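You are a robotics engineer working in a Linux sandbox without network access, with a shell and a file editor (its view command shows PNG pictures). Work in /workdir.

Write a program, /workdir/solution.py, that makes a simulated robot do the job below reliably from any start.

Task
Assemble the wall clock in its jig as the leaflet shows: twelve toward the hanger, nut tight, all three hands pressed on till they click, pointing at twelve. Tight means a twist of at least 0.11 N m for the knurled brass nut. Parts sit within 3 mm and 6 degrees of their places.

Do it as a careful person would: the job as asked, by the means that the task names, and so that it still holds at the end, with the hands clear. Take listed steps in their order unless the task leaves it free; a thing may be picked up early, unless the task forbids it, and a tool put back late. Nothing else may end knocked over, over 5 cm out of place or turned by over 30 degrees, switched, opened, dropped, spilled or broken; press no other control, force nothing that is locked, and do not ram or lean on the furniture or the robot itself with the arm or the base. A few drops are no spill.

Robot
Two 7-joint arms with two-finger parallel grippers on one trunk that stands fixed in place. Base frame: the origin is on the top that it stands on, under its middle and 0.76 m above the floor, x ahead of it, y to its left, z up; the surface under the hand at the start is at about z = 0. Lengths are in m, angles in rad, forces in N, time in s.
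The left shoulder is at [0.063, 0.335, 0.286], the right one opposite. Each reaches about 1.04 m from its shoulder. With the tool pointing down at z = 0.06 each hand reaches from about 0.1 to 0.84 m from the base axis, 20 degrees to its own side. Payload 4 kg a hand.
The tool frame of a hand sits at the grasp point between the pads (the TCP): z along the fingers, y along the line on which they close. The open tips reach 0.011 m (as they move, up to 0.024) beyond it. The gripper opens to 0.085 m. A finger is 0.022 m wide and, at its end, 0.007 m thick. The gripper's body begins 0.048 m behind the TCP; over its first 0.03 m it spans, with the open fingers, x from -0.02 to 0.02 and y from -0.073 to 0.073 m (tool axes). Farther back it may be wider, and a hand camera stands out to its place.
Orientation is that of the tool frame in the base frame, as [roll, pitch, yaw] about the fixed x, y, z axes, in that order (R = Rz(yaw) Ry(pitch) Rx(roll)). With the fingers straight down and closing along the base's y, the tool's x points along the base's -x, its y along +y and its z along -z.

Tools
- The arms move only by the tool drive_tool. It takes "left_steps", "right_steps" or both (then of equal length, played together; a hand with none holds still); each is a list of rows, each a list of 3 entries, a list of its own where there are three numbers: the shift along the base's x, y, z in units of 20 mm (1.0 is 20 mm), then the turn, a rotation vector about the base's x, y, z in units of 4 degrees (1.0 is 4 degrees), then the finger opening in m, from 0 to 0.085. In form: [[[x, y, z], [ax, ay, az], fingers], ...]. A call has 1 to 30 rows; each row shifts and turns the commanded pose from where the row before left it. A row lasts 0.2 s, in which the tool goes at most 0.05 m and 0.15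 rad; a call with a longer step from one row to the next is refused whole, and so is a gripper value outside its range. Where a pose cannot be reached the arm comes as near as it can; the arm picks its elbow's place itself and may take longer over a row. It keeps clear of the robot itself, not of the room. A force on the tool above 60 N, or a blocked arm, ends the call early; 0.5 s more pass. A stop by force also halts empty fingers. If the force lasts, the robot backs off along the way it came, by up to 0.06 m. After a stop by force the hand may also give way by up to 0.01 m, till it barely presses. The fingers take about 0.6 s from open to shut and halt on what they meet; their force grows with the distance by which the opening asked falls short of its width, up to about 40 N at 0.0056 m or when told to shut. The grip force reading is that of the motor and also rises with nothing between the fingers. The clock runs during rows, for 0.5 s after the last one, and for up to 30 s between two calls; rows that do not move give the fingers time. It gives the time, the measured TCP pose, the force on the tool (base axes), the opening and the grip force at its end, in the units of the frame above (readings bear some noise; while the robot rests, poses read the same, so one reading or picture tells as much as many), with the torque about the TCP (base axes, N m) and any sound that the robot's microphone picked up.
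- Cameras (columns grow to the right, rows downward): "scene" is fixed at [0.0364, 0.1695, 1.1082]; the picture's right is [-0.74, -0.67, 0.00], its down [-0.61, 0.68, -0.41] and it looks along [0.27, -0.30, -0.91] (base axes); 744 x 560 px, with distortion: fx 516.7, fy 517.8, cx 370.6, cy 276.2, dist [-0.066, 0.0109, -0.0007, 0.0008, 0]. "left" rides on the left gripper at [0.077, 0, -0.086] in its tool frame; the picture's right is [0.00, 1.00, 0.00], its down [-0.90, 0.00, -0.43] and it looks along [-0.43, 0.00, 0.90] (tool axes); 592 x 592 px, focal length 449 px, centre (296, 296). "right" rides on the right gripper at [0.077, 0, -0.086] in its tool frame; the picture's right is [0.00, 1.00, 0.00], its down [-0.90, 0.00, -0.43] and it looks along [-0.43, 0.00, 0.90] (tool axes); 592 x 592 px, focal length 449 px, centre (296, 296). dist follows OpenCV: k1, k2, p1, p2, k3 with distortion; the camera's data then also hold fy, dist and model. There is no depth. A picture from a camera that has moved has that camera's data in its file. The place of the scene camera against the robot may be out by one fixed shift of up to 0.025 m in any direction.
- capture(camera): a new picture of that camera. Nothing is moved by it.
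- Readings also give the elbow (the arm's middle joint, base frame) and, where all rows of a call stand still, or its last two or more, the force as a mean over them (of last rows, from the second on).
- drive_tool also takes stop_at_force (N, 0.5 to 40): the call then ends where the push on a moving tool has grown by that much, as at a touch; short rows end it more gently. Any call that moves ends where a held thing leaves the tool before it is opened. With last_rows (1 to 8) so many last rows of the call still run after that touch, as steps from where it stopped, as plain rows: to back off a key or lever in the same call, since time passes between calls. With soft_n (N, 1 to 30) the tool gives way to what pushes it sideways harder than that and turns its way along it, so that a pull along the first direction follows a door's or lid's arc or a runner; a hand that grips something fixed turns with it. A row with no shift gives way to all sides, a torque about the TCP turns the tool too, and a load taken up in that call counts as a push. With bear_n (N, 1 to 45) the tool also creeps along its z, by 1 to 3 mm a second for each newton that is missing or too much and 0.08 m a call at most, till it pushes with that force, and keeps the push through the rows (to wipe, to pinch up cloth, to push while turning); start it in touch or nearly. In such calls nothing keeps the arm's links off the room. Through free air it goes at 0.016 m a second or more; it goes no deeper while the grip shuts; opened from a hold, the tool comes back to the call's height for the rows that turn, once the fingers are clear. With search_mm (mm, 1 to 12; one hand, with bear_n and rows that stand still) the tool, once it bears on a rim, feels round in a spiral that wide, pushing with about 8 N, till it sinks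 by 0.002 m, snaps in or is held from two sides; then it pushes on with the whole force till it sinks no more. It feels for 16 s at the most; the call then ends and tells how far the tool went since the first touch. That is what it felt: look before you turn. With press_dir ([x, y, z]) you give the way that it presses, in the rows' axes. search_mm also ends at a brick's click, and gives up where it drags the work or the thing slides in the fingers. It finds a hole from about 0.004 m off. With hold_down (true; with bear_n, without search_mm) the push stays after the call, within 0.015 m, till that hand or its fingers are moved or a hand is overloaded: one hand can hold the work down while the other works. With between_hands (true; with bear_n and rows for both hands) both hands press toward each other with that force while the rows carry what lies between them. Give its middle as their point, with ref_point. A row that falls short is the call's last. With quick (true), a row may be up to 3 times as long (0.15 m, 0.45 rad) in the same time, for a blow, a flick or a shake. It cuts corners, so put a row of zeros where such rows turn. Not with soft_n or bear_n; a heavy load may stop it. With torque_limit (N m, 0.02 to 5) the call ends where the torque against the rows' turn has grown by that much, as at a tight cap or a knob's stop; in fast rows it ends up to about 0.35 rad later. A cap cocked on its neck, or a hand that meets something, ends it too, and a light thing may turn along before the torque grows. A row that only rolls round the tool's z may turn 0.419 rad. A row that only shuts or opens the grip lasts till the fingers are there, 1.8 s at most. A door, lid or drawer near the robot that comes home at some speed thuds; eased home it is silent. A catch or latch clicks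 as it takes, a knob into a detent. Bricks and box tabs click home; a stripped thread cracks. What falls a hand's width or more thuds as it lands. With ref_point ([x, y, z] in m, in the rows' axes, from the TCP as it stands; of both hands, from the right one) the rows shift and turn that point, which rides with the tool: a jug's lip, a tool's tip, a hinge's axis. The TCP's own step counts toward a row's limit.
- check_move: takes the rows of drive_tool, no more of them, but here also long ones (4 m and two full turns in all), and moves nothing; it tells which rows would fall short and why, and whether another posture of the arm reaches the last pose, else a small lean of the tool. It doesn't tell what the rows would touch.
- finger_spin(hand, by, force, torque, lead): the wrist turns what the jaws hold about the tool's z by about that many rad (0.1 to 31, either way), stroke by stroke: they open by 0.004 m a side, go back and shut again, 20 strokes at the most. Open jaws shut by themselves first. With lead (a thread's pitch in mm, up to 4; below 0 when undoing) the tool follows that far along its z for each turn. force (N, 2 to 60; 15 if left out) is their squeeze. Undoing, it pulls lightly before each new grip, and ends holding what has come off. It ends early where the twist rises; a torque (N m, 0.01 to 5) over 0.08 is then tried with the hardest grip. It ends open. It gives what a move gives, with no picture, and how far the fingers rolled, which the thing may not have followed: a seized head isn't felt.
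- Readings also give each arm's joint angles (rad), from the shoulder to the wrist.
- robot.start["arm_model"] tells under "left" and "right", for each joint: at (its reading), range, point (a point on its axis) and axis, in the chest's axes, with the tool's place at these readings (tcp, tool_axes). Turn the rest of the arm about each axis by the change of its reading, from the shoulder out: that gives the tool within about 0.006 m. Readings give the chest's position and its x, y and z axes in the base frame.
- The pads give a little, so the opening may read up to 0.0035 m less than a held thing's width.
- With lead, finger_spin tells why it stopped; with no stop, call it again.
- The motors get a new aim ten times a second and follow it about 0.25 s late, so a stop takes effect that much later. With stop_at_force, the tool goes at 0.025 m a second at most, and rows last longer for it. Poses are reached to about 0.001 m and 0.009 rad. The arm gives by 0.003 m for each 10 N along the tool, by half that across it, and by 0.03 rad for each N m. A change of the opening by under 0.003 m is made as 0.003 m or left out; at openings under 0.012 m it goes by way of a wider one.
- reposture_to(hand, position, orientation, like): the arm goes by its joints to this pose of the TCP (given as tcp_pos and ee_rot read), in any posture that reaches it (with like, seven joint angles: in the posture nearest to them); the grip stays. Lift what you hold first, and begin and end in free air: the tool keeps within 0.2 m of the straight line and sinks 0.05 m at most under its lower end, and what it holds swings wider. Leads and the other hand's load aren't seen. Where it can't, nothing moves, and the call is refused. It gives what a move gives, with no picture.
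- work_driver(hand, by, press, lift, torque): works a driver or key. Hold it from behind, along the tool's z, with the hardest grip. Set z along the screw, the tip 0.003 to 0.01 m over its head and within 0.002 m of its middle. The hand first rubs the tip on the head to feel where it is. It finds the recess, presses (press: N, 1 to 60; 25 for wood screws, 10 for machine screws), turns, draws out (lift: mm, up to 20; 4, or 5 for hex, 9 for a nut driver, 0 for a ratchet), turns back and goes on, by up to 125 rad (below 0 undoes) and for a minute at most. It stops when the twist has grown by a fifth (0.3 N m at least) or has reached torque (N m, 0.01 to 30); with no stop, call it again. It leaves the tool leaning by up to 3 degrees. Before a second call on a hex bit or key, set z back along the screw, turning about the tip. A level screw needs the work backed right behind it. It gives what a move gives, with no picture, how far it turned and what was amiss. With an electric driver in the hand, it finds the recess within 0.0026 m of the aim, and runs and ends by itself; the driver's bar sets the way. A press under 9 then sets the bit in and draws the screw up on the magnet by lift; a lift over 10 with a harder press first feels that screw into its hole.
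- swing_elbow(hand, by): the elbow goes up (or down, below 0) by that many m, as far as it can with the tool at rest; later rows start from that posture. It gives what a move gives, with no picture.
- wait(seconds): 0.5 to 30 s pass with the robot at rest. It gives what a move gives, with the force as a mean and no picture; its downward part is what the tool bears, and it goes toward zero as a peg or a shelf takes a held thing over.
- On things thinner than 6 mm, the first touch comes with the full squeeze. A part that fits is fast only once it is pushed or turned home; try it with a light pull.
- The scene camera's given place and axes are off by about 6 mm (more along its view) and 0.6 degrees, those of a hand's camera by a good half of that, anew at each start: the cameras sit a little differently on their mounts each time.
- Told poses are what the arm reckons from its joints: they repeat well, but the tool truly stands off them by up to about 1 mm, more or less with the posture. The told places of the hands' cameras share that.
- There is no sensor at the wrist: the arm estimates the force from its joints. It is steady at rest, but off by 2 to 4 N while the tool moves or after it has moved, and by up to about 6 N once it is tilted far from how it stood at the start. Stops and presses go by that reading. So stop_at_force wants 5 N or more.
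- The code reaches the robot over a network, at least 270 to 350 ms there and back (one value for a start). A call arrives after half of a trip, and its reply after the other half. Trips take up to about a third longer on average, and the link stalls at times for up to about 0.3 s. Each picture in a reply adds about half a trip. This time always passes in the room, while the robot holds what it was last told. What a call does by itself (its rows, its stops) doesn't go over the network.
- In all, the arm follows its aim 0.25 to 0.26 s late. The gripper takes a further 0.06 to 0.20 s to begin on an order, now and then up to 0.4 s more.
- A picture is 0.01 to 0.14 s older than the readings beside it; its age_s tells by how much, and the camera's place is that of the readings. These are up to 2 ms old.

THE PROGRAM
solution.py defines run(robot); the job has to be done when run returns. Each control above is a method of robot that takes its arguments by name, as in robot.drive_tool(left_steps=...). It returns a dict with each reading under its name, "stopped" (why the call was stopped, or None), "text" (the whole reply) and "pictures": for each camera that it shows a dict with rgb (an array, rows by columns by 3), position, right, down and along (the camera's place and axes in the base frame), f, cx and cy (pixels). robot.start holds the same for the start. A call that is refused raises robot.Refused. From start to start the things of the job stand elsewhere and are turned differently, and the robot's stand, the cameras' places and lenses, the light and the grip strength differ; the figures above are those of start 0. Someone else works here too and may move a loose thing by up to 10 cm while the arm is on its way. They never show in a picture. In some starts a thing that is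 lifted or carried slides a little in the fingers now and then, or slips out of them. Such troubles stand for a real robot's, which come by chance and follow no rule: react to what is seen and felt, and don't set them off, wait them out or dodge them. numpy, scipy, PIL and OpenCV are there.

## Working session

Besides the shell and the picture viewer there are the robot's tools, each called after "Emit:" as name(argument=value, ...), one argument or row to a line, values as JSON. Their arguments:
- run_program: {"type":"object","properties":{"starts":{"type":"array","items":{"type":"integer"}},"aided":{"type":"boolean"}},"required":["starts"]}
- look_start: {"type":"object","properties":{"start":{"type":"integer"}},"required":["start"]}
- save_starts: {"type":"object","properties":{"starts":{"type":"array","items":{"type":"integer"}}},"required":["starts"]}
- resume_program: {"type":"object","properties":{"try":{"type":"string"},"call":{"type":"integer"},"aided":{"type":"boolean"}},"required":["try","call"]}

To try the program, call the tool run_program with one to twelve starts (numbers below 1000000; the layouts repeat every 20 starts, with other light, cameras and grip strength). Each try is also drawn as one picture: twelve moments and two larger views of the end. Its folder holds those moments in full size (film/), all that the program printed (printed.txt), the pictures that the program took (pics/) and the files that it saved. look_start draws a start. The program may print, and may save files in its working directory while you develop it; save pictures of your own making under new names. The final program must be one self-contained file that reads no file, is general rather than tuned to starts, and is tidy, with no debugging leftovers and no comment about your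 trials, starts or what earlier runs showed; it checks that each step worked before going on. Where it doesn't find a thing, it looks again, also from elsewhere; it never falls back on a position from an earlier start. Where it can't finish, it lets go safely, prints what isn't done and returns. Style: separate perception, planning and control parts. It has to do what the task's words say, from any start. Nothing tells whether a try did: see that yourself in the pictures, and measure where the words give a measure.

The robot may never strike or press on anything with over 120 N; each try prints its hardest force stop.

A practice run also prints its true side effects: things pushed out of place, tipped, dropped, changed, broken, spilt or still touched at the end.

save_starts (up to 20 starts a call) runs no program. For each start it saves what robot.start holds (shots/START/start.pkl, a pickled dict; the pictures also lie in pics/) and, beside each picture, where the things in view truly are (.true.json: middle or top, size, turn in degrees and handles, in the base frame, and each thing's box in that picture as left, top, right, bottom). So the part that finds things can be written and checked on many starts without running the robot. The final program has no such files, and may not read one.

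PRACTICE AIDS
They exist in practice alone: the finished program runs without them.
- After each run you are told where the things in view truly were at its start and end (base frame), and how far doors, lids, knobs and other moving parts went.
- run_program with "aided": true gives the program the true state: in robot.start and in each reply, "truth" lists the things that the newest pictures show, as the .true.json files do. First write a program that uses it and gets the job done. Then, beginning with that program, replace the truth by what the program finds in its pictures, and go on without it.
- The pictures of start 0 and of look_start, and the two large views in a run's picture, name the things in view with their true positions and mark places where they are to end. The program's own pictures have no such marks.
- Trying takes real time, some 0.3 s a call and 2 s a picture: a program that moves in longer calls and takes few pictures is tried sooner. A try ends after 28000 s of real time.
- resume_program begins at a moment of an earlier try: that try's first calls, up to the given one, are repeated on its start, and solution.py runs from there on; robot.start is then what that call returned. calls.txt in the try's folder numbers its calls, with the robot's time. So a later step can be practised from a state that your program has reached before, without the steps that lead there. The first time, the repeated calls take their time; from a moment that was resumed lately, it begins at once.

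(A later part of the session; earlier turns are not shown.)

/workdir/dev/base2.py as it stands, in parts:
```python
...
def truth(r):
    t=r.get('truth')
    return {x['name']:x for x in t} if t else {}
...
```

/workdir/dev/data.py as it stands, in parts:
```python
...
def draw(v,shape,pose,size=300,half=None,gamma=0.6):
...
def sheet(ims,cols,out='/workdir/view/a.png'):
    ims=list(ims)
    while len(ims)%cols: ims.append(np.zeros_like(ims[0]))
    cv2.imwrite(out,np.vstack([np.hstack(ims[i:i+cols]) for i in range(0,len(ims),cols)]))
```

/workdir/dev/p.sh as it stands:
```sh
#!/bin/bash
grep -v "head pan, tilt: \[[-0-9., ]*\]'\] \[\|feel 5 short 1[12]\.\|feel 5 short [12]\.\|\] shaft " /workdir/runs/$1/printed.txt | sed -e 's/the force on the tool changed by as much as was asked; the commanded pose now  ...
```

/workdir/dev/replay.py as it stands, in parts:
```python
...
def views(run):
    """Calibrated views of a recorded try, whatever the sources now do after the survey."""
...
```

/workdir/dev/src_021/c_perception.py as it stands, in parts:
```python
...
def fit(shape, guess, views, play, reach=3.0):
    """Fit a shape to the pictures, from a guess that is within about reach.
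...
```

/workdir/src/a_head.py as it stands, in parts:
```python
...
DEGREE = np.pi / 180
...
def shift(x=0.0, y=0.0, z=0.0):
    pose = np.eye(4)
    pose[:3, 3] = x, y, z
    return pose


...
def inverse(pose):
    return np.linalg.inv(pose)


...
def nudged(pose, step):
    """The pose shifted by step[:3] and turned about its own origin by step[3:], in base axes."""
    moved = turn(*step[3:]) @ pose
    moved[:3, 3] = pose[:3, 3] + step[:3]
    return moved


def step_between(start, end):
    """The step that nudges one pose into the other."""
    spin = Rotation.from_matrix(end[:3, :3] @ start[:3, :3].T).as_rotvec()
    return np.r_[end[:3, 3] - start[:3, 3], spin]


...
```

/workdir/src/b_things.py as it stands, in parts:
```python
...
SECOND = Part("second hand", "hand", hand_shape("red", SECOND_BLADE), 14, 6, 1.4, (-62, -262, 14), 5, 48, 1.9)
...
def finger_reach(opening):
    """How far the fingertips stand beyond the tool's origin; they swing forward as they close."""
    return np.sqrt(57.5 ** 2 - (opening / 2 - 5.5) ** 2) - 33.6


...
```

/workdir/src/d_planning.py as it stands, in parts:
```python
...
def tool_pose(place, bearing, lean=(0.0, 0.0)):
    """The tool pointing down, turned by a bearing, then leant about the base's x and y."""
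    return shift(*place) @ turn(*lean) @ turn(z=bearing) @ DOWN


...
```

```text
[659 c229 p63] shaft 256.74 129.71
[659 c229 p63]  confirm second hand 2 [257.5 129.2  86.8] t[-0.  1.] h-2.2 0.54  TRUE [255.5 130. ] z88 h-2 t0
The clock is assembled.
[664 c231 p63] end cpu 56

start 207: the program ran to its end; ended at 679 s after 229 calls; force stops 0; side effects: none; picture: runs/022_start207/film.png
truly, at the start (base frame, m): rubber gasket middle [0.307, -0.005, 0.054], turned -90.0 degrees; berry clock dial middle [0.255, 0.33, 0.057], turned -55.0 degrees; steel washer middle [0.307, -0.07, 0.053], turned -90.0 degrees; knurled brass nut middle [0.307, -0.132, 0.054], turned -90.0 degrees; hour hand middle [0.21, -0.005, 0.057], turned -90.0 degrees; minute hand middle [0.221, -0.069, 0.057], turned -90.0 degrees; second hand middle [0.221, -0.132, 0.058], turned -90.0 degrees; leaflet middle [0.58, -0.115, 0.373], turned -90.0 degrees; drying box door middle [0.451, -0.076, 0.127], turned to 0.0 degrees (shut 0.0, open 110.0); drying box knob middle [0.444, -0.254, 0.08], turned to -35.0 degrees (shut -35.0, open 35.0); drying box plug middle [0.37, -0.448, 0.16], turned 180.0 degrees; press screw middle [0.67, 0.319, 0.203], turned to 0.0 degrees (shut 0.0, open 1620.0); drying box cord middle [0.421, -0.39, 0.031]; clock movement middle [0.268, 0.13, 0.066], turned -90.0 degrees; press ram middle [0.67, 0.3, 0.101], slid to 0.0 (shut 0.0, open 0.036); clock work board middle [0.255, 0.13, 0.03], turned -90.0 degrees
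truly, at the end (base frame, m): berry clock dial middle [0.255, 0.129, 0.067], turned -93.0 degrees; steel washer middle [0.256, 0.129, 0.066], turned -95.0 degrees; knurled brass nut middle [0.256, 0.129, 0.071], turned -106.0 degrees; hour hand middle [0.273, 0.129, 0.079], turned -90.0 degrees; minute hand middle [0.284, 0.128, 0.085], turned -92.0 degrees; second hand middle [0.284, 0.129, 0.092], turned -92.0 degrees; clock work board middle [0.255, 0.13, 0.03], turned -90.0 degrees; leaflet middle [0.58, -0.115, 0.373], turned -90.0 degrees; drying box door middle [0.451, -0.076, 0.127], turned to 0.0 degrees (shut 0.0, open 110.0)
truly, parts that move: drying box door turns from 0 (shut) to 110 (open) degrees: 0 at the start, 0 to 0 on the way, 0 at the end; drying box knob turns from -35 (shut) to 35 (open) degrees: -35 at the start, -35 to -35 on the way, -35 at the end; press screw turns from 0 (shut) to 1620 (open) degrees: 0 at the start, 0 to 0 on the way, 0 at the end; press ram slides from 0 (shut) to 36 (open) mm: 0 at the start, 0 to 0 on the way, 0 at the end; press plate slides from 0 (shut) to 14 (open) mm: -0 at the start, -0 to -0 on the way, -0 at the end; kitchen scale tare button slides from 0 (shut) to 2 (open) mm: -0 at the start, -0 to -0 on the way, -0 at the end
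35', 'strokes: 2'] [0.2541, 0.1295, 0.0941] 0.0301 [ 0.3  0.4 -0.7  2.3  0.5  0.5  0.6]
[455 c124 p36]   !! finger_spin the twist at the wrist rose to the torque asked for ['fingers rolled: 0.454', 'strokes: 2'] [0.2546, 0.1298, 0.0945] 0.0311 [ 0.2  0.5 -0.8  2.3  0.6  0.6  1. ]
[463 c127 p36]   home
[472 c131 p38] shaft 252.59 129.10
[472 c131 p38]  confirm nut 2 [252.2 129.2  66.5] t[ 4. -1.] h-0.0 0.47  TRUE [255. 130.] z67 h-16 t0
[504 c147 p42]   home
[513 c151 p44] shaft 252.59 129.10
[513 c151 p44]  confirm hour hand 2 [252.1 128.9  77.3] t[6. 1.] h0.1 0.43  TRUE [254.5 130. ] z74 h0 t6
[525 c156 p44]   !! drive_tool stopped in row 11 (left hand): the force on the tool changed by as much as was asked; the commanded pose now lies on the row's line, as far along as the tool got ['heard: snap'] [0.2557, 0.1295, 0.1054] 0.0076 
[525 c156 p44]   feel 24 short 14.1 F [0.8, -0.4, 1.3]
[537 c162 p46] shaft 252.59 129.10
[537 c162 p46]  confirm hour hand 2 [252.5 128.8  75.4] t[ 1. -0.] h0.4 0.47  TRUE [254.5 130. ] z76 h0 t0
[563 c175 p50]   feel 5 short 1.7 F [-0.6, -0.8, 0.4]
[575 c181 p52] shaft 252.59 129.10
[575 c181 p52]  confirm minute hand 2 [252.  128.4  83.6] t[6. 1.] h-1.8 0.57  TRUE [255. 130.] z77 h-2 t6
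[587 c186 p52]   !! drive_tool stopped in row 11 (left hand): the force on the tool changed by as much as was asked; the commanded pose now lies on the row's line, as far along as the tool got ['heard: snap'] [0.255, 0.1293, 0.1112] 0.0076 
[587 c186 p52]   feel 24 short 13.9 F [-0.1, -0.8, 1.3]
[594 c190 p52]   home
[604 c194 p54] shaft 252.59 129.10
[604 c194 p54]  confirm minute hand 2 [252.8 128.5  81.1] t[ 0. -0.] h-1.8 0.52  TRUE [255. 129.] z82 h-2 t0
[629 c206 p58]  held second hand [0.2 0.  0.1] [-0.4  4.1  0. ]  TRUE [254.5 130. ] z99 h-2 t1
[633 c208 p58]   feel 5 short 1.0 F [0.6, 0.2, 2.1]
[645 c214 p60] shaft 252.59 129.10
[645 c214 p60]  confirm second hand 2 [252.4 128.7  88.7] t[5. 2.] h-1.6 0.49  TRUE [255.5 130. ] z84 h-2 t6
[657 c219 p60]   !! drive_tool stopped in row 12 (left hand): the force on the tool changed by as much as was asked; the commanded pose now lies on the row's line, as far along as the tool got ['heard: snap'] [0.2553, 0.1294, 0.1193] 0.0 
[657 c219 p60]   feel 24 short 14.0 F [0.3, 0.6, 2.2]
[664 c223 p60]   home
[674 c227 p62] shaft 252.59 129.10
[674 c227 p62]  confirm second hand 2 [252.7 128.4  88.1] t[7. 3.] h-1.6 0.47  TRUE [255.5 130. ] z88 h-2 t0
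The clock is assembled.
[678 c229 p62] end cpu 59

start 208: the program ran to its end; ended at 674 s after 241 calls; force stops 0; side effects: none; picture: runs/022_start208/film.png
truly, at the start (base frame, m): rubber gasket middle [0.307, -0.005, 0.054], turned -90.0 degrees; berry clock dial middle [0.255, 0.33, 0.057], turned -55.0 degrees; steel washer middle [0.307, -0.07, 0.053], turned -90.0 degrees; knurled brass nut middle [0.307, -0.132, 0.054], turned -90.0 degrees; hour hand middle [0.21, -0.005, 0.057], turned -90.0 degrees; minute hand middle [0.221, -0.069, 0.057], turned -90.0 degrees; second hand middle [0.221, -0.132, 0.058], turned -90.0 degrees; leaflet middle [0.58, -0.115, 0.373], turned -90.0 degrees; drying box knob middle [0.444, -0.254, 0.08], turned to -35.0 degrees (shut -35.0, open 35.0); drying box door middle [0.451, -0.076, 0.127], turned to 0.0 degrees (shut 0.0, open 110.0); drying box plug middle [0.37, -0.448, 0.16], turned 180.0 degrees; drying box cord middle [0.421, -0.39, 0.031]; clock movement middle [0.268, 0.13, 0.066], turned -90.0 degrees; clock work board middle [0.255, 0.13, 0.03], turned -90.0 degrees; press screw middle [0.67, 0.319, 0.203], turned to 0.0 degrees (shut 0.0, open 1620.0); press ram middle [0.67, 0.3, 0.101], slid to 0.0 (shut 0.0, open 0.036)
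truly, at the end (base frame, m): berry clock dial middle [0.255, 0.131, 0.067], turned -89.0 degrees; steel washer middle [0.256, 0.131, 0.066], turned -89.0 degrees; knurled brass nut middle [0.255, 0.13, 0.071], turned -112.0 degrees; hour hand middle [0.273, 0.131, 0.079], turned -89.0 degrees; minute hand middle [0.283, 0.13, 0.085], turned -90.0 degrees; second hand middle [0.284, 0.13, 0.092], turned -90.0 degrees; clock work board middle [0.255, 0.13, 0.03], turned -90.0 degrees; drying box door middle [0.451, -0.076, 0.127], turned to 0.0 degrees (shut 0.0, open 110.0); leaflet middle [0.58, -0.115, 0.373], turned -90.0 degrees
truly, parts that move: drying box knob turns from -35 (shut) to 35 (open) degrees: -35 at the start, -35 to -35 on the way, -35 at the end; drying box door turns from 0 (shut) to 110 (open) degrees: 0 at the start, 0 to 0 on the way, 0 at the end; press screw turns from 0 (shut) to 1620 (open) degrees: 0 at the start, 0 to 0 on the way, 0 at the end; press ram slides from 0 (shut) to 36 (open) mm: 0 at the start, 0 to 0 on the way, 0 at the end; kitchen scale tare button slides from 0 (shut) to 2 (open) mm: -0 at the start, -0 to -0 on the way, -0 at the end; press plate slides from 0 (shut) to 14 (open) mm: -0 at the start, -0 to -0 on the way, -0 at the end
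confirm nut 2 [254.6 128.8  66.6] t[2. 1.] h0.1 0.40  TRUE [255. 130.] z67 h-21 t0
[485 c148 p44] shaft 254.86 128.96
[485 c148 p44]  confirm hour hand 2 [254.7 129.2  76.7] t[ 6. -1.] h2.6 0.43  TRUE [254.5 130.1] z74 h3 t6
[496 c153 p44]   !! drive_tool stopped in row 11 (left hand): the force on the tool changed by as much as was asked; the commanded pose now lies on the row's line, as far along as the tool got ['heard: snap'] [0.2554, 0.1301, 0.1054] 0.0071 
[496 c153 p44]   feel 24 short 13.8 F [0.1, -0.3, 2.7]
[508 c159 p46] shaft 254.89 128.42
[508 c159 p46]  confirm hour hand 2 [255.1 128.5  75.5] t[ 0. -1.] h1.0 0.44  TRUE [255.5 129.7] z76 h1 t0
[534 c172 p50]   feel 5 short 2.7 F [0.8, -1.0, -0.4]
[545 c178 p52] shaft 254.89 128.42
[545 c178 p52]  confirm minute hand 2 [254.4 128.6  83.3] t[6. 0.] h-0.1 0.58  TRUE [255. 130.] z77 h0 t6
[557 c183 p52]   !! drive_tool stopped in row 12 (left hand): the force on the tool changed by as much as was asked; the commanded pose now lies on the row's line, as far along as the tool got ['heard: snap'] [0.2566, 0.129, 0.1114] 0.008 
[557 c183 p52]   feel 24 short 13.8 F [0.3, -0.9, 1.9]
[564 c187 p52]   home
[573 c191 p54] shaft 254.89 128.42
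[573 c191 p54]  confirm minute hand 2 [254.9 128.2  81.6] t[ 0. -0.] h0.2 0.55  TRUE [255. 130.] z82 h0 t0
[602 c205 p58]   feel 5 short 1.0 F [0.4, -1.0, 0.0]
[614 c211 p60] shaft 254.89 128.42
[614 c211 p60]  confirm second hand 2 [254.8 128.   88. ] t[2. 4.] h4.1 0.52  TRUE [255.6 129.5] z86 h5 t4
[614 c211 p60]  grasp second hand (array([254.9, 128.2, 113.3]), array([ 4.1,  0. , -0. ]), 'cost 0.7 open 28 spare 1.6', array([0., 0., 3.]), np.False_)
[618 c214 p61]  confirm second hand 3 [254.7 128.   88. ] t[2. 4.] h4.2 0.52  TRUE [255.6 129.5] z86 h5 t4
[632 c222 p61]   home
[642 c226 p63] shaft 254.89 128.42
[642 c226 p63]  confirm second hand 2 [255.2 127.6  89.1] t[3. 3.] h0.4 0.47  TRUE [255.5 129.5] z86 h1 t4
[650 c230 p63]   feel 5 short 1.0 F [0.6, -1.0, 0.9]
[653 c231 p63]   !! drive_tool stopped in row 11 (left hand): the force on the tool changed by as much as was asked; the commanded pose now lies on the row's line, as far along as the tool got ['heard: snap'] [0.2553, 0.1296, 0.1195] 0.0 
[653 c231 p63]   feel 24 short 13.8 F [0.8, -1.2, 1.9]
[660 c235 p63]   home
[669 c239 p65] shaft 254.89 128.42
[669 c239 p65]  confirm second hand 2 [255.2 128.9  87.7] t[0. 2.] h-0.1 0.53  TRUE [255.5 130. ] z88 h0 t0
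The clock is assembled.
[673 c241 p65] end cpu 59

start 209: the program ran to its end; ended at 644 s after 224 calls; force stops 0; side effects: none; picture: runs/022_start209/film.png
truly, at the start (base frame, m): rubber gasket middle [0.307, -0.005, 0.054], turned -90.0 degrees; berry clock dial middle [0.255, 0.33, 0.057], turned -55.0 degrees; steel washer middle [0.307, -0.07, 0.053], turned -90.0 degrees; knurled brass nut middle [0.307, -0.132, 0.054], turned -90.0 degrees; hour hand middle [0.211, -0.005, 0.057], turned -90.0 degrees; minute hand middle [0.221, -0.069, 0.057], turned -90.0 degrees; second hand middle [0.222, -0.132, 0.058], turned -90.0 degrees; leaflet middle [0.58, -0.115, 0.373], turned -90.0 degrees; drying box door middle [0.451, -0.076, 0.127], turned to 0.0 degrees (shut 0.0, open 110.0); drying box knob middle [0.444, -0.254, 0.08], turned to -35.0 degrees (shut -35.0, open 35.0); drying box plug middle [0.37, -0.448, 0.16], turned -180.0 degrees; clock movement middle [0.268, 0.13, 0.066], turned -90.0 degrees; clock work board middle [0.255, 0.13, 0.03], turned -90.0 degrees; drying box cord middle [0.422, -0.39, 0.031]; press screw middle [0.67, 0.32, 0.203], turned to 0.0 degrees (shut 0.0, open 1620.0)
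truly, at the end (base frame, m): berry clock dial middle [0.255, 0.131, 0.067], turned -92.0 degrees; steel washer middle [0.255, 0.131, 0.066], turned -92.0 degrees; knurled brass nut middle [0.255, 0.13, 0.071], turned -111.0 degrees; hour hand middle [0.273, 0.13, 0.079], turned -92.0 degrees; minute hand middle [0.283, 0.13, 0.085], turned -92.0 degrees; second hand middle [0.284, 0.13, 0.092], turned -91.0 degrees; clock work board middle [0.255, 0.13, 0.03], turned -90.0 degrees; leaflet middle [0.58, -0.115, 0.373], turned -90.0 degrees; drying box door middle [0.451, -0.076, 0.127], turned to 0.0 degrees (shut 0.0, open 110.0)
truly, parts that move: drying box door turns from 0 (shut) to 110 (open) degrees: 0 at the start, 0 to 0 on the way, 0 at the end; drying box knob turns from -35 (shut) to 35 (open) degrees: -35 at the start, -35 to -35 on the way, -35 at the end; press screw turns from 0 (shut) to 1620 (open) degrees: 0 at the start, 0 to 0 on the way, 0 at the end; kitchen scale tare button slides from 0 (shut) to 2 (open) mm: -0 at the start, -0 to -0 on the way, -0 at the end; press plate slides from 0 (shut) to 14 (open) mm: -0 at the start, -0 to -0 on the way, -0 at the end
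.2548, 0.13, 0.0942] 0.03 [ 0.3  0.4 -0.6  2.3  0.5  0.5  0.5]
[425 c122 p36]   !! finger_spin the twist at the wrist rose to the torque asked for ['fingers rolled: 0.035', 'strokes: 2'] [0.2548, 0.13, 0.0942] 0.03 [ 0.3  0.4 -0.6  2.3  0.5  0.5  0.6]
[436 c123 p36]   !! finger_spin the twist at the wrist rose to the torque asked for ['fingers rolled: 0.035', 'strokes: 2'] [0.2548, 0.1301, 0.0941] 0.03 [ 0.3  0.4 -0.7  2.3  0.5  0.5  0.7]
[443 c126 p36]   home
[453 c130 p38] shaft 253.08 131.11
[453 c130 p38]  confirm nut 2 [253.1 131.1  66.8] t[ 1. -0.] h-0.0 0.40  TRUE [255. 130.] z67 h-20 t0
[458 c132 p38]   home
[480 c144 p42]   feel 5 short 2.8 F [-1.2, 0.7, 0.5]
[492 c150 p44] shaft 253.08 131.11
[492 c150 p44]  confirm hour hand 2 [252.5 131.3  77.2] t[ 6. -1.] h-1.7 0.44  TRUE [254.5 130.6] z74 h-2 t6
[504 c155 p44]   !! drive_tool stopped in row 12 (left hand): the force on the tool changed by as much as was asked; the commanded pose now lies on the row's line, as far along as the tool got ['heard: snap'] [0.2561, 0.1295, 0.1058] 0.0079 
[504 c155 p44]   feel 24 short 13.7 F [-1.5, 0.2, 3.5]
[515 c161 p46] shaft 253.08 131.11
[515 c161 p46]  confirm hour hand 2 [253.1 131.8  75.5] t[ 1. -1.] h-1.6 0.39  TRUE [254.5 130.6] z76 h-2 t0
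[551 c179 p52] shaft 253.08 131.11
[551 c179 p52]  confirm minute hand 2 [252.4 131.5  82.8] t[6. 0.] h-1.4 0.49  TRUE [254. 131.] z77 h-2 t6
[562 c184 p52]   !! drive_tool stopped in row 11 (left hand): the force on the tool changed by as much as was asked; the commanded pose now lies on the row's line, as far along as the tool got ['heard: snap'] [0.2554, 0.1298, 0.1118] 0.0073 
[562 c184 p52]   feel 24 short 13.7 F [-1.9, 1.5, 2.8]
[574 c190 p54] shaft 253.08 131.11
[574 c190 p54]  confirm minute hand 2 [252.9 131.4  81. ] t[0. 0.] h-1.5 0.48  TRUE [255. 130.] z82 h-2 t0
[607 c207 p58]   home
[616 c211 p60] shaft 253.08 131.11
[616 c211 p60]  confirm second hand 2 [252.7 131.6  88. ] t[5. 1.] h-1.5 0.50  TRUE [254.5 131. ] z84 h-2 t6
[627 c216 p60]   !! drive_tool stopped in row 11 (left hand): the force on the tool changed by as much as was asked; the commanded pose now lies on the row's line, as far along as the tool got ['heard: snap'] [0.2561, 0.1294, 0.1197] 0.0 
[627 c216 p60]   feel 24 short 13.6 F [-2.3, -1.0, 3.2]
[639 c222 p62] shaft 253.08 131.11
[639 c222 p62]  confirm second hand 2 [253.5 131.7  82. ] t[ 2. -2.] h-0.6 0.42  TRUE [255.5 130.5] z88 h-1 t0
The clock is assembled.
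[643 c224 p62] end cpu 55

start 210: the program ran to its end; ended at 633 s after 223 calls; force stops 0; side effects: none; picture: runs/022_start210/film.png
truly, at the start (base frame, m): rubber gasket middle [0.357, -0.055, 0.054], turned -90.0 degrees; berry clock dial middle [0.305, 0.28, 0.057], turned -55.0 degrees; steel washer middle [0.357, -0.12, 0.053], turned -90.0 degrees; knurled brass nut middle [0.357, -0.182, 0.054], turned -90.0 degrees; hour hand middle [0.261, -0.055, 0.057], turned -90.0 degrees; minute hand middle [0.271, -0.119, 0.057], turned -90.0 degrees; second hand middle [0.272, -0.182, 0.058], turned -90.0 degrees; leaflet middle [0.63, -0.165, 0.373], turned -90.0 degrees; drying box door middle [0.501, -0.126, 0.127], turned to 0.0 degrees (shut 0.0, open 110.0); drying box plug middle [0.42, -0.498, 0.16], turned -180.0 degrees; press screw middle [0.72, 0.27, 0.203], turned to 0.0 degrees (shut 0.0, open 1620.0); drying box knob middle [0.494, -0.304, 0.08], turned to -35.0 degrees (shut -35.0, open 35.0); press ram middle [0.72, 0.25, 0.101], slid to 0.0 (shut 0.0, open 0.036); clock movement middle [0.318, 0.08, 0.066], turned -90.0 degrees; press plate middle [0.72, 0.25, 0.069], slid to -0.0 (shut 0.0, open 0.014); clock work board middle [0.305, 0.08, 0.03], turned -90.0 degrees
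truly, at the end (base frame, m): berry clock dial middle [0.305, 0.08, 0.067], turned -91.0 degrees; steel washer middle [0.305, 0.081, 0.066], turned -91.0 degrees; knurled brass nut middle [0.305, 0.081, 0.071], turned -112.0 degrees; hour hand middle [0.322, 0.08, 0.079], turned -90.0 degrees; minute hand middle [0.333, 0.08, 0.085], turned -90.0 degrees; second hand middle [0.333, 0.08, 0.092], turned -91.0 degrees; clock work board middle [0.305, 0.08, 0.03], turned -90.0 degrees; drying box door middle [0.501, -0.126, 0.127], turned to 0.0 degrees (shut 0.0, open 110.0); leaflet middle [0.63, -0.165, 0.373], turned -90.0 degrees
truly, parts that move: drying box door turns from 0 (shut) to 110 (open) degrees: 0 at the start, 0 to 0 on the way, 0 at the end; press screw turns from 0 (shut) to 1620 (open) degrees: 0 at the start, 0 to 0 on the way, 0 at the end; drying box knob turns from -35 (shut) to 35 (open) degrees: -35 at the start, -35 to -35 on the way, -35 at the end; press ram slides from 0 (shut) to 36 (open) mm: 0 at the start, 0 to 0 on the way, 0 at the end; press plate slides from 0 (shut) to 14 (open) mm: -0 at the start, -0 to -0 on the way, -0 at the end
ger_spin the twist at the wrist rose to the torque asked for ['fingers rolled: 0.035', 'strokes: 2'] [0.3046, 0.0796, 0.0948] 0.0296 [ 0.4  0.5 -0.6  2.1  0.5  0.6  0.7]
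[437 c125 p36]   home
[446 c129 p38] shaft 304.33 78.79
[446 c129 p38]  confirm nut 2 [304.1  78.6  67.1] t[2. 0.] h-0.0 0.41  TRUE [305.  80.] z67 h-21 t0
[468 c141 p42]   feel 5 short 2.5 F [-0.1, -0.3, 0.6]
[481 c147 p44] shaft 304.33 78.79
[481 c147 p44]  confirm hour hand 2 [303.7  78.8  77.3] t[ 6. -1.] h-0.5 0.41  TRUE [304.5  80. ] z74 h0 t6
[489 c151 p44]   feel 5 short 1.4 F [-1.7, 0.8, 1.3]
[492 c152 p44]   !! drive_tool stopped in row 12 (left hand): the force on the tool changed by as much as was asked; the commanded pose now lies on the row's line, as far along as the tool got ['heard: snap'] [0.3054, 0.079, 0.1058] 0.0081 
[492 c152 p44]   feel 24 short 14.5 F [-1.8, 0.1, 1.6]
[504 c158 p46] shaft 304.33 78.79
[504 c158 p46]  confirm hour hand 2 [304.4  78.7  75.8] t[-0. -2.] h-0.5 0.42  TRUE [304.5  80. ] z76 h0 t0
[528 c171 p50]   feel 5 short 3.1 F [-0.9, 0.5, 1.2]
[540 c177 p52] shaft 304.33 78.79
[540 c177 p52]  confirm minute hand 2 [304.2  78.3  83.3] t[6. 1.] h-0.2 0.57  TRUE [305.  80.] z78 h0 t6
[548 c181 p52]   feel 5 short 1.3 F [-1.3, 0.1, 0.9]
[551 c182 p52]   !! drive_tool stopped in row 13 (left hand): the force on the tool changed by as much as was asked; the commanded pose now lies on the row's line, as far along as the tool got ['heard: snap'] [0.3064, 0.0792, 0.1118] 0.0088 
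[551 c182 p52]   feel 24 short 14.5 F [-0.6, 0.5, 1.8]
[563 c188 p54] shaft 304.33 78.79
[563 c188 p54]  confirm minute hand 2 [304.7  78.2  81.6] t[0. 0.] h-0.3 0.53  TRUE [305.  79.] z82 h0 t0
[586 c200 p58]  held second hand [ 0.2 -0.1  0.1] [-0.1  4.1  0.1]  TRUE [304.5  80. ] z99 h0 t0
[602 c208 p60] shaft 304.33 78.79
[602 c208 p60]  confirm second hand 2 [304.   79.   88.6] t[4. 2.] h-0.8 0.49  TRUE [304.5  80.5] z84 h-1 t6
[609 c212 p60]   feel 5 short 1.6 F [-0.1, 0.3, 1.7]
[613 c213 p60]   !! drive_tool stopped in row 14 (left hand): the force on the tool changed by as much as was asked; the commanded pose now lies on the row's line, as far along as the tool got ['heard: snap'] [0.3059, 0.0797, 0.1198] 0.0 
[613 c213 p60]   feel 24 short 14.5 F [-1.1, 0.8, 2.5]
[619 c217 p60]   home
[628 c221 p62] shaft 304.33 78.79
[628 c221 p62]  confirm second hand 2 [304.2  78.9  88.3] t[ 0. -1.] h-1.1 0.49  TRUE [304.5  80.5] z88 h-1 t0
The clock is assembled.
[632 c223 p62] end cpu 56

start 211: the program ran to its end; ended at 699 s after 270 calls; force stops 0; side effects: none; picture: runs/022_start211/film.png
truly, at the start (base frame, m): rubber gasket middle [0.357, -0.005, 0.054], turned -90.0 degrees; berry clock dial middle [0.305, 0.33, 0.057], turned -55.0 degrees; steel washer middle [0.357, -0.07, 0.053], turned -90.0 degrees; knurled brass nut middle [0.357, -0.132, 0.054], turned -90.0 degrees; hour hand middle [0.26, -0.005, 0.057], turned -90.0 degrees; minute hand middle [0.271, -0.069, 0.057], turned -90.0 degrees; second hand middle [0.271, -0.132, 0.058], turned -90.0 degrees; drying box door middle [0.501, -0.076, 0.127], turned to 0.0 degrees (shut 0.0, open 110.0); leaflet middle [0.63, -0.115, 0.373], turned -90.0 degrees; clock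 movement middle [0.318, 0.13, 0.066], turned -90.0 degrees; clock work board middle [0.305, 0.13, 0.03], turned -90.0 degrees; drying box plug middle [0.42, -0.448, 0.16], turned 180.0 degrees; drying box knob middle [0.494, -0.254, 0.08], turned to -35.0 degrees (shut -35.0, open 35.0); press screw middle [0.72, 0.319, 0.203], turned to 0.0 degrees (shut 0.0, open 1620.0); press ram middle [0.72, 0.3, 0.101], slid to 0.0 (shut 0.0, open 0.036); press plate middle [0.72, 0.3, 0.069], slid to -0.0 (shut 0.0, open 0.014)
truly, at the end (base frame, m): berry clock dial middle [0.305, 0.131, 0.067], turned -93.0 degrees; steel washer middle [0.306, 0.131, 0.066], turned -93.0 degrees; knurled brass nut middle [0.306, 0.13, 0.071], turned -111.0 degrees; hour hand middle [0.323, 0.13, 0.079], turned -91.0 degrees; minute hand middle [0.334, 0.13, 0.085], turned -92.0 degrees; second hand middle [0.334, 0.13, 0.092], turned -90.0 degrees; clock work board middle [0.305, 0.13, 0.03], turned -90.0 degrees; drying box door middle [0.501, -0.076, 0.127], turned to 0.0 degrees (shut 0.0, open 110.0); leaflet middle [0.63, -0.115, 0.373], turned -90.0 degrees
truly, parts that move: drying box door turns from 0 (shut) to 110 (open) degrees: 0 at the start, 0 to 0 on the way, 0 at the end; drying box knob turns from -35 (shut) to 35 (open) degrees: -35 at the start, -35 to -35 on the way, -35 at the end; press screw turns from 0 (shut) to 1620 (open) degrees: 0 at the start, 0 to 0 on the way, 0 at the end; press ram slides from 0 (shut) to 36 (open) mm: 0 at the start, 0 to 0 on the way, 0 at the end; press plate slides from 0 (shut) to 14 (open) mm: -0 at the start, -0 to -0 on the way, -0 at the end; kitchen scale tare button slides from 0 (shut) to 2 (open) mm: -0 at the start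, -0 to -0 on the way, -0 at the end
51 p44]  confirm hour hand 2 [303.4 130.9  77.9] t[ 6. -1.] h0.5 0.47  TRUE [304.5 129.7] z74 h1 t6
[503 c156 p44]   !! drive_tool stopped in row 14 (left hand): the force on the tool changed by as much as was asked; the commanded pose now lies on the row's line, as far along as the tool got ['heard: snap'] [0.3056, 0.1295, 0.1059] 0.008 
[503 c156 p44]   feel 24 short 14.1 F [1.4, 0.3, 2.3]
[515 c162 p46] shaft 303.49 130.80
[515 c162 p46]  confirm hour hand 2 [303.9 131.   75.7] t[ 0. -2.] h-0.4 0.42  TRUE [304.5 130. ] z76 h0 t0
[551 c180 p52] shaft 303.49 130.80
[551 c180 p52]  confirm minute hand 2 [303.3 130.8  83.7] t[ 6. -0.] h-0.9 0.57  TRUE [305.  130.5] z77 h-1 t6
[562 c185 p52]   !! drive_tool stopped in row 13 (left hand): the force on the tool changed by as much as was asked; the commanded pose now lies on the row's line, as far along as the tool got ['heard: snap'] [0.3052, 0.1298, 0.1119] 0.0087 
[562 c185 p52]   feel 24 short 14.1 F [1.8, 0.5, 3.1]
[574 c191 p54] shaft 303.49 130.80
[574 c191 p54]  confirm minute hand 2 [304.1 131.   81.5] t[0. 1.] h-1.2 0.51  TRUE [305.  130.5] z82 h-1 t0
[602 c205 p58]   feel 5 short 1.4 F [1.2, 1.1, 1.6]
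[607 c209 p59]   feel 5 short 1.4 F [1.5, 0.1, 3.2]
[608 c211 p60]  held second hand [ 0.1 -0.3  0.1] [-0.   2.5 -0.4]  TRUE [305.5 129.5] z97 h-1 t2
[612 c213 p60]   feel 5 short 1.4 F [1.2, 0.8, 2.9]
[616 c217 p61]   feel 5 short 1.3 F [1.1, -0.7, 4.2]
[621 c221 p62]   feel 5 short 1.4 F [0.9, -0.7, 4.3]
[626 c225 p63]   feel 5 short 2.7 F [1.7, 0.0, 1.2]
[631 c229 p64]   feel 5 short 3.9 F [1.6, 0.3, 1.2]
[635 c233 p65]   feel 5 short 1.4 F [3.4, 0.7, 3.5]
[640 c237 p66]   feel 5 short 3.9 F [1.1, 0.0, 1.9]
[645 c241 p67]   feel 5 short 1.3 F [1.9, 1.5, 2.6]
[649 c245 p68]   feel 5 short 3.6 F [1.3, 0.2, 0.9]
[654 c249 p69]   feel 5 short 1.2 F [0.6, 0.5, 2.2]
[666 c255 p71] shaft 303.49 130.80
[666 c255 p71]  confirm second hand 2 [303.8 130.4  88.4] t[3. 1.] h-1.0 0.48  TRUE [305.5 129.5] z84 h-1 t6
[677 c260 p71]   !! drive_tool stopped in row 12 (left hand): the force on the tool changed by as much as was asked; the commanded pose now lies on the row's line, as far along as the tool got ['heard: snap'] [0.3058, 0.1291, 0.1199] 0.0 
[677 c260 p71]   feel 24 short 14.1 F [1.0, 1.7, 3.2]
[684 c264 p71]   home
[694 c268 p73] shaft 303.49 130.80
[694 c268 p73]  confirm second hand 2 [304.5 131.3  87.6] t[0. 1.] h-0.6 0.53  TRUE [305.5 130. ] z88 h0 t0
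The clock is assembled.
[698 c270 p73] end cpu 59
```

```bash
cd /workdir; for s in 200 201 202 203 204 205 206 207 208 209 210 211; do echo "== $s"; dev/p.sh 022_start$s 1 200 150 | grep -v "snap\|feel 24\|home\|confirm [hms][a-z]* hand\|confirm gasket 2\|confirm washer 2\|confirm nut [12]\|survey\|strokes: 2'\] .*x\|assembled\|end cpu\|feel 5 short [1-4]" | sed -e "s/\['fingers rolled: /r/; s/'strokes: \([0-9]*\)'\].*/s\1/; s/!! finger_spin//" | grep -v "held.*\[ *-\?0\.[0-9]* *-\?0\.[0-9]* *-\?0\.[0-9]*\]" | awk '/TWIST|None r/{printf "%s;", $4" "$5" "$6" "$7; next}{print}'; echo; done
```

```text
== 200
[145 c76 p25] confirm dial 2 [306.9 81.2 60.6] t[-0. -0.] h0.1 0.73 TRUE [306. 80.] z60 h0 t0
TWIST r0.209', s2 ;TWIST r0.035', s2 ;TWIST r0.035', s2 ;[535 c170 p50] held minute hand [-0.8 -0. 0. ] [-0.1 1.1 -0.4] TRUE [ 244. -118.] z61 h0 t0

== 201
[136 c72 p24] confirm dial 2 [303.7 128.6 60. ] t[-0. 0.] h0.0 0.73 TRUE [305. 130.] z60 h0 t0
TWIST r0.297', s2 ;TWIST r0.035', s2 ;TWIST r0.035', s2 ;
== 202
[117 c65 p21] held dial [ 0.6 -0.8 1.2] [ 1.1 0.1 -0.5] TRUE [255. 329.] z60 h35 t1
[124 c67 p22] held dial [ 0.6 -0.2 1. ] [ 0.7 -0.1 -3.2] TRUE [255. 129.] z96 h4 t1
[142 c75 p24] confirm dial 2 [255.1 126.8 60.1] t[ 0. -0.] h0.6 0.72 TRUE [255. 129.] z60 h1 t0
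[155 c84 p27] held washer [-0.5 0.3 0. ] [ 2.7 -0.2 -0.2] TRUE [307. -71.] z62 h0 t4
[163 c86 p28] held washer [-1.5 -0.2 -0.3] [ 1.2 -3.9 -0.3] TRUE [255. 129.] z100 h0 t3
[194 c104 p33] held nut [-1. 0.2 -0.2] [ 0.3 -0.4 -0. ] TRUE [ 306. -133.] z64 h0 t0
TWIST r0.192', s2 ;TWIST r0.035', s2 ;TWIST r0.035', s2 ;[468 c141 p41] !! drive_tool the held thing left the tool [] [0.2331, 0.0212, 0.1022] 0.0 
hour hand: the held thing left the tool; trying again
[494 c151 p45] inspect hour hand [232.6 6.1 40.2] t[ 5. -2.] h-0.8 0.49 TRUE [233.5 8.3] z37 h-1 t6
[494 c151 p45] grasp hour hand (([236.4, 6. , 65.5]), ([-0.8, 0. , -0. ]), 'cost 1.3 open 28 spare 1.6', ([0., 0., 3.]), )
[658 c223 p64] held second hand [6.1 0.4 0.5] [-4. -0. 0.3] TRUE [254.5 129. ] z99 h-2 t1
[709 c243 p71] inspect second hand [267.4 87.7 65.8] t[-3. -6.] h17.9 0.35 TRUE [267.9 89.2] z65 h18 t5
[709 c243 p71] grasp second hand (([267.2, 87.3, 91.6]), ([27.9, 0. , -0. ]), 'cost 2.2 open 22 spare 1.1', ([0., 0., 3.]), )

== 203
[143 c74 p24] confirm dial 2 [256.4 79.2 60.4] t[0. 0.] h0.1 0.73 TRUE [256. 79.] z60 h0 t0
TWIST r0.209', s2 ;TWIST r0.035', s2 ;TWIST r0.035', s2 ;
== 204
[82 c45 p15] held gasket [-0.2 -0.4 0. ] [ 2.4 -0.2 -0.1] TRUE [307. -5.] z61 h0 t3
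[124 c65 p21] held dial [ 0.2 -1.1 -0. ] [0.3 0.2 0. ] TRUE [256. 329.] z61 h35 t0
[148 c74 p24] confirm dial 2 [255.4 128.3 60.3] t[0. 0.] h0.1 0.75 TRUE [254. 129.] z60 h1 t0
[210 c104 p33] !! drive_tool the held thing left the tool [] [0.2753, 0.0058, 0.092] 0.0 
nut: the held thing left the tool; trying again
[232 c114 p37] inspect nut [275.4 -12.4 40.1] t[ 2. -3.] h-135.0 0.55 TRUE [274. -12.] z40 h0 t0
[237 c116 p38] confirm nut 4 [275.5 -13.1 40.3] t[1. 1.] h-134.9 0.55 TRUE [274. -12.] z40 h0 t0
[255 c124 p40] feel 5 short 5.0 F [-1.8, 0.4, 0.3]
TWIST r0.209', s2 ;TWIST r0.035', s2 ;TWIST r0.035', s2 ;
== 205
[141 c73 p24] confirm dial 2 [304.8 127.6 60.5] t[-0. 0.] h0.1 0.67 TRUE [305. 129.] z60 h0 t0
washer: it is no longer where it was; trying again
[172 c88 p30] inspect washer [357.6 -71.7 51.6] t[0. 1.] h-89.8 0.70 TRUE [357. -70.] z52 h0 t0
[177 c90 p31] confirm washer 4 [357.5 -71.7 52.5] t[1. 1.] h-89.9 0.69 TRUE [357. -70.] z52 h0 t0
[450 c133 p41]  the grip shut on nothing r0.192', s1
TWIST r0.035', s2 ;TWIST r0.035', s2 ;TWIST r0.035', s2 ;
== 206
[86 c47 p16] held gasket [-1.2 0. -0.8] [ 0.3 -2. 0.3] TRUE [254. 129.] z102 h0 t1
[135 c72 p23] held dial [ 0.6 -0.2 1.9] [ 1.1 -0.1 -3.8] TRUE [254. 129.] z93 h4 t1
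[152 c80 p25] confirm dial 2 [256.5 128.5 60.1] t[-0. -0.] h0.0 0.74 TRUE [255. 129.] z60 h0 t0
[219 c113 p35] feel 5 short 5.3 F [0.0, 0.6, 2.3]
TWIST r0.209', s2 ;TWIST r0.035', s2 ;TWIST r0.035', s2 ;
== 207
[152 c75 p24] confirm dial 2 [253.2 128.8 59.8] t[-0. 0.] h0.0 0.75 TRUE [255. 130.] z60 h0 t0
TWIST r0.209', s2 ;TWIST r0.035', s2 ;TWIST r0.454', s2 ;
== 208
[144 c75 p24] confirm dial 2 [253.5 128.4 60. ] t[-0. -0.] h-0.0 0.72 TRUE [254. 130.] z60 h0 t0
TWIST r11.99', s6 ;TWIST r0.035', s2 ;TWIST r0.035', s2 ;[614 c211 p60] grasp second hand (([254.9, 128.2, 113.3]), ([ 4.1, 0. , -0. ]), 'cost 0.7 open 28 spare 1.6', ([0., 0., 3.]), )

== 209
[77 c45 p15] held gasket [-0.1 0.5 0. ] [-2.1 -0.5 0.1] TRUE [307. -5.] z61 h0 t3
[117 c65 p21] held dial [-1.1 -0.8 1.5] [ 2. -0.1 0.7] TRUE [257. 329.] z57 h34 t2
[140 c74 p24] confirm dial 2 [253.6 131.3 60.1] t[ 0. -0.] h-0.2 0.72 TRUE [255. 130.] z60 h0 t0
[154 c83 p27] held washer [-0.8 0.5 0. ] [-1.5 -0.7 0.1] TRUE [307. -69.] z61 h0 t3
TWIST r0.209', s2 ;TWIST r0.035', s2 ;TWIST r0.035', s2 ;
== 210
[134 c72 p24] confirm dial 2 [304.6 78.2 60.5] t[ 0. -0.] h0.1 0.75 TRUE [305. 79.] z60 h0 t0
[201 c106 p34] feel 5 short 5.1 F [-2.7, -0.3, 0.5]
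TWIST r0.192', s2 ;TWIST r0.052', s2 ;TWIST r0.035', s2 ;
== 211
[42 c25 p8] calib 0.115
[144 c77 p24] confirm dial 2 [302.5 130.6 60.1] t[ 0. -0.] h0.3 0.72 TRUE [304. 130.] z60 h0 t0
TWIST r0.209', s2 ;TWIST r0.035', s2 ;TWIST r0.035', s2 ;
```

```bash
cd /workdir/dev; cat calls.py; sed -n 30,60p data.py; python calls.py 022_start205 128 135 q | cut -c1-220; python calls.py 022_start204 166 172 q | cut -c1-200
```

```text
import sys,pickle,glob,numpy as np
np.set_printoptions(precision=1,suppress=True,linewidth=250)
st,L=pickle.load(open(glob.glob('/workdir/runs/%s/log.pkl'%sys.argv[1])[0],'rb')); pic=0
for i,(n,kw,r) in enumerate(L,1):
    pic+=len(r['pictures'])
    if int(sys.argv[2])<=i<=int(sys.argv[3]):
        if n=='capture': print(i,'pic',pic); continue
        rows=kw.get('left_steps',[])
        print(i,n[:6],'%.0fs'%r['clock'],len(rows),{k:v for k,v in kw.items() if k not in('left_steps','like','hand')} or '',1000*np.array(r['left_tcp_pos']),'ask %.1f'%(rows[-1][2]*1000) if rows else '','w %.1f'%(1000*r['left_width']),'f',r['left_finger_force'],'F',r['left_force'],(r['stopped'] or '')[:50],np.array(r['left_joint angles']) if len(sys.argv)>4 else '')
def draw(v,shape,pose,size=300,half=None,gamma=0.6):
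    pts,px,n,w,_=v.trace(shape,pose)
    if len(px)==0: return np.zeros((size,size,3),np.uint8)
    c=(px.min(0)+px.max(0))/2; half=half or (px.max(0)-px.min(0)).max()/2+10; k=size/2/half
    im=cv2.warpAffine((255*(v.rgb[:,:,::-1]/255)**gamma).astype(np.uint8),np.array([[-k,0,size/2+k*c[0]],[0,-k,size/2+k*c[1]]]),(size,size),flags=cv2.INTER_CUBIC)
    st=v.edge_strength(px,n,np.array([-.6,0,.6])).max(1)
    for p,s in zip(px,st): cv2.circle(im,tuple(np.rint((size/2-k*(p-c))*16).astype(int)),14,(0,255,0) if s>0.35 else (255,0,255),-1,cv2.LINE_AA,4)
    cv2.putText(im,getattr(v,'name',''),(2,12),0,0.4,(0,255,255),1)
    return im
def sheet(ims,cols,out='/workdir/view/a.png'):
    ims=list(ims)
    while len(ims)%cols: ims.append(np.zeros_like(ims[0]))
    cv2.imwrite(out,np.vstack([np.hstack(ims[i:i+cols]) for i in range(0,len(ims),cols)]))
128 drive_ 261s 16  [305.8 130.8 120.3] ask 32.0 w 32.5 f 0.1 F [1.4, 0.8, 1.3]  [ 0.6  0.3 -0.1  2.2  0.   0.6  0.7]
129 drive_ 264s 8 {'stop_at_force': 5} [305.4 130.4  98. ] ask 32.0 w 32.5 f 0.0 F [1.0, 0.6, 1.7]  [ 0.6  0.4 -0.1  2.2  0.   0.5  0.7]
130 finger 312s 0 {'by': np.float64(12.566370614359172), 'lead': 1.0, 'torque': 0.16} [305.3 131.6  96.7]  w 30.7 f 0.1 F [1.5, -0.3, -0.1]  [-0.2  0.8 -1.2  2.2  1.   0.9  2.8]
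131 finger 370s 0 {'by': np.float64(12.566370614359172), 'lead': 1.0, 'torque': 0.16} [304.1 131.4  95.3]  w 30.7 f 0.0 F [2.3, 0.0, 0.0]  [-0.2  0.8 -1.3  2.2  1.   0.9  2.8]
132 finger 427s 0 {'by': np.float64(12.566370614359172), 'lead': 1.0, 'torque': 0.16} [306.1 130.5  95.8]  w 30.7 f 0.0 F [1.8, 0.1, 0.6]  [-0.2  0.8 -1.3  2.2  1.   1.   2.8]
133 finger 450s 0 {'by': np.float64(3.1895597720919184), 'lead': 1.0, 'torque': 0.16} [304.4 129.  100.3]  w 4.7 f 38.0 F [2.6, -2.1, -1.6] the grip shut on nothing [ 0.2  0.4 -0.6  2.2  0.4  0.6  0.6]
134 drive_ 452s 2  [304.1 129.7  99.9] ask 32.0 w 31.9 f 0.1 F [2.5, -0.8, -1.1]  [ 0.2  0.4 -0.6  2.2  0.4  0.6  0.6]
135 drive_ 454s 5  [304.2 129.8 230.6] ask 32.0 w 31.9 f 0.1 F [1.6, -0.9, 0.9]  [ 0.   0.2 -0.7  2.   0.1  1.   0.9]
166 drive_ 540s 1  [263.6 130.5 135. ] ask 85.0 w 84.8 f 0.1 F [-1.0, 1.1, -0.5]  [ 0.2  0.3 -0.7  2.2  0.3  0.7  2. ]
167 drive_ 542s 1  [256.1 130.7 134.4] ask 20.0 w 20.0 f 0.0 F [-0.2, 0.8, -0.2]  [ 0.2  0.3 -0.7  2.3  0.3  0.7  2. ]
168 drive_ 543s 2  [256.  130.7 134.3] ask 8.0 w 8.3 f 0.1 F [-0.2, 0.7, -0.4]  [ 0.2  0.3 -0.7  2.3  0.3  0.7  2. ]
169 drive_ 546s 10 {'stop_at_force': 5} [255.6 130.3 107.2] ask 8.3 w 8.3 f 0.1 F [0.6, 0.6, 1.0]  [ 0.3  0.4 -0.6  2.3  0.4  0.6  1.9]
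170 drive_ 549s 15 {'stop_at_force': 24} [255.6 129.6 106.1] ask 8.3 w 3.1 f 8.8 F [-0.4, 0.1, 1.9] stopped in row 10 (left hand): the force on the to [ 0.3  0.4 -0.6  2.3  0.4  0.6  1.9]
171 drive_ 550s 2  [255.6 129.6 106. ] ask 13.0 w 12.7 f 0.1 F [-0.5, 0.1, -0.9]  [ 0.3  0.4 -0.6  2.3  0.4  0.6  1.9]
172 drive_ 552s 3  [255.  130.  127.6] ask 13.0 w 12.7 f 0.1 F [-1.5, 0.4, -0.7]  [ 0.2  0.3 -0.7  2.3  0.3  0.6  2. ]
```

```bash
cd /workdir/dev; cat > t12.py <<'E'
from replay import *
A,get=views('022_start202')
ims=[]
held0=None
for k in (62,63,64):
    v=get(k); print(k,v.opening,v.tool[:3,3],v.truth.get('second hand',{}).get('centre'))
v=get(64)
held=inverse(tool_pose((0,0,finger_reach(14)+1.4),0))
for x in (-7,-3.5,0,3.5,7):
    for p in (-16,0,16):
        f=fit(SECOND.shape,v.tool@nudged(held,np.r_[x,0,0,0,p*DEGREE,0]),[v],(3,1.0,1.5,8,4)); print(x,p,step_between(held,inverse(v.tool)@f.pose)*[1,1,1,57,57,57],'%.2f'%f.score)
f=fit(SECOND.shape,v.tool@held,[v],(1.0,1.0,0.4,2.5,4),1.5); print(step_between(held,inverse(v.tool)@f.pose)*[1,1,1,57,57,57],f.score)
sheet([draw(get(63),SECOND.shape,get(63).tool@held,500),draw(v,SECOND.shape,v.tool@held,500),draw(v,SECOND.shape,v.tool@shift(x=6)@held,500)])
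E
python t12.py
```

```text
62 27.900000000000002 [ 193.  -134.8  100.9] [0.221, -0.132, 0.058]
63 13.899999999999999 [ 192.5 -134.7   86.5] [0.222, -0.132, 0.066]
64 13.899999999999999 [254.6 127.3 123.1] [0.283, 0.128, 0.104]
-7 -16 [-6.5  0.1  1.  -0.1 -2.6 -0.3] 0.14
-7 0 [-6.  -0.   1.1  0.9  4.  -0.6] 0.18
-7 16 [-7.7  0.2  0.  -0.3 13.7 -0.5] 0.07
-3.5 -16 [-1.9  0.2  1.1 -0.2  4.  -0.4] 0.32
-3.5 0 [-2.1  0.2  1.1 -0.2  1.3 -0.4] 0.36
-3.5 16 [-4.4  0.1 -0.1  1.  11.8 -0.5] 0.16
0 -16 [-1.8  0.2  0.8 -1.   1.2 -0.4] 0.37
0 0 [-1.7  0.2  0.6 -0.8  1.7 -0.4] 0.34
0 16 [-0.7  0.2 -0.  -0.   8.9 -0.4] 0.32
3.5 -16 [ 5.9  0.5  1.1 -2.4  0.1 -0.2] 0.54
3.5 0 [ 6.3  0.5  0.6 -1.6  2.  -0.2] 0.52
3.5 16 [-0.3  0.3 -0.6 -1.2  9.5 -0.3] 0.30
7 -16 [ 6.3  0.5  0.6 -2.1  0.7 -0.2] 0.53
7 0 [ 6.7  0.5  0.1 -2.2  2.6 -0.2] 0.52
7 16 [ 7.   0.4 -0.2 -1.   4.6 -0.2] 0.50
[-1.2  0.1 -0.  -0.1  1.7 -0.5] 0.3678752072094538Traceback (most recent call last):
  File "/workdir/dev/t12.py", line 13, in <module>
    sheet([draw(get(63),SECOND.shape,get(63).tool@held,500),draw(v,SECOND.shape,v.tool@held,500),draw(v,SECOND.shape,v.tool@shift(x=6)@held,500)])
    ~~~~~^^^^^^^^^^^^^^^^^^^^^^^^^^^^^^^^^^^^^^^^^^^^^^^^^^^^^^^^^^^^^^^^^^^^^^^^^^^^^^^^^^^^^^^^^^^^^^^^^^^^^^^^^^^^^^^^^^^^^^^^^^^^^^^^^^^^^^^^^
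TypeError: sheet() missing 1 required positional argument: 'cols'
```

```bash
cd /workdir/dev; sed -i 's/^sheet(.*$/sheet([draw(get(63),SECOND.shape,get(63).tool@held,500),draw(v,SECOND.shape,v.tool@held,500),draw(v,SECOND.shape,v.tool@shift(x=6.3,y=.5,z=.6)@held,500)],3)/; s/^for x in (-7,-3.5,0,3.5,7)/for x in ()/' t12.py; python t12.py >/dev/null; python calls.py 022_start202 220 228 | cut -c1-200
```

```text
220 pic 63
221 drive_ 657s 30  [251.4 117.8 124.4] ask 0.0 w 13.9 f 38.7 F [1.7, -1.4, 1.8]  
222 drive_ 659s 2  [254.  129.2 123.5] ask 0.0 w 13.9 f 38.7 F [-0.6, 0.4, -0.3]  
223 pic 64
224 drive_ 661s 2  [260.7 130.3 122.7] ask 0.0 w 13.9 f 38.8 F [-0.7, -0.1, -0.9]  
225 drive_ 662s 3 {'stop_at_force': 5} [260.6 130.5 114.9] ask 0.0 w 13.9 f 38.7 F [0.0, 0.2, 0.2] stopped in row 3 (left hand): the force on the too 
226 drive_ 664s 2  [260.6 130.5 114.8] ask 22.9 w 23.2 f 0.1 F [0.1, 0.4, -0.2]  
227 drive_ 665s 3  [260.1 132.  136.9] ask 22.9 w 23.2 f 0.1 F [1.6, 0.1, -0.3]  
228 drive_ 669s 15  [254.1 135.4 118.2] ask 85.0 w 85.3 f 0.0 F [0.7, 0.7, 0.3]  
```

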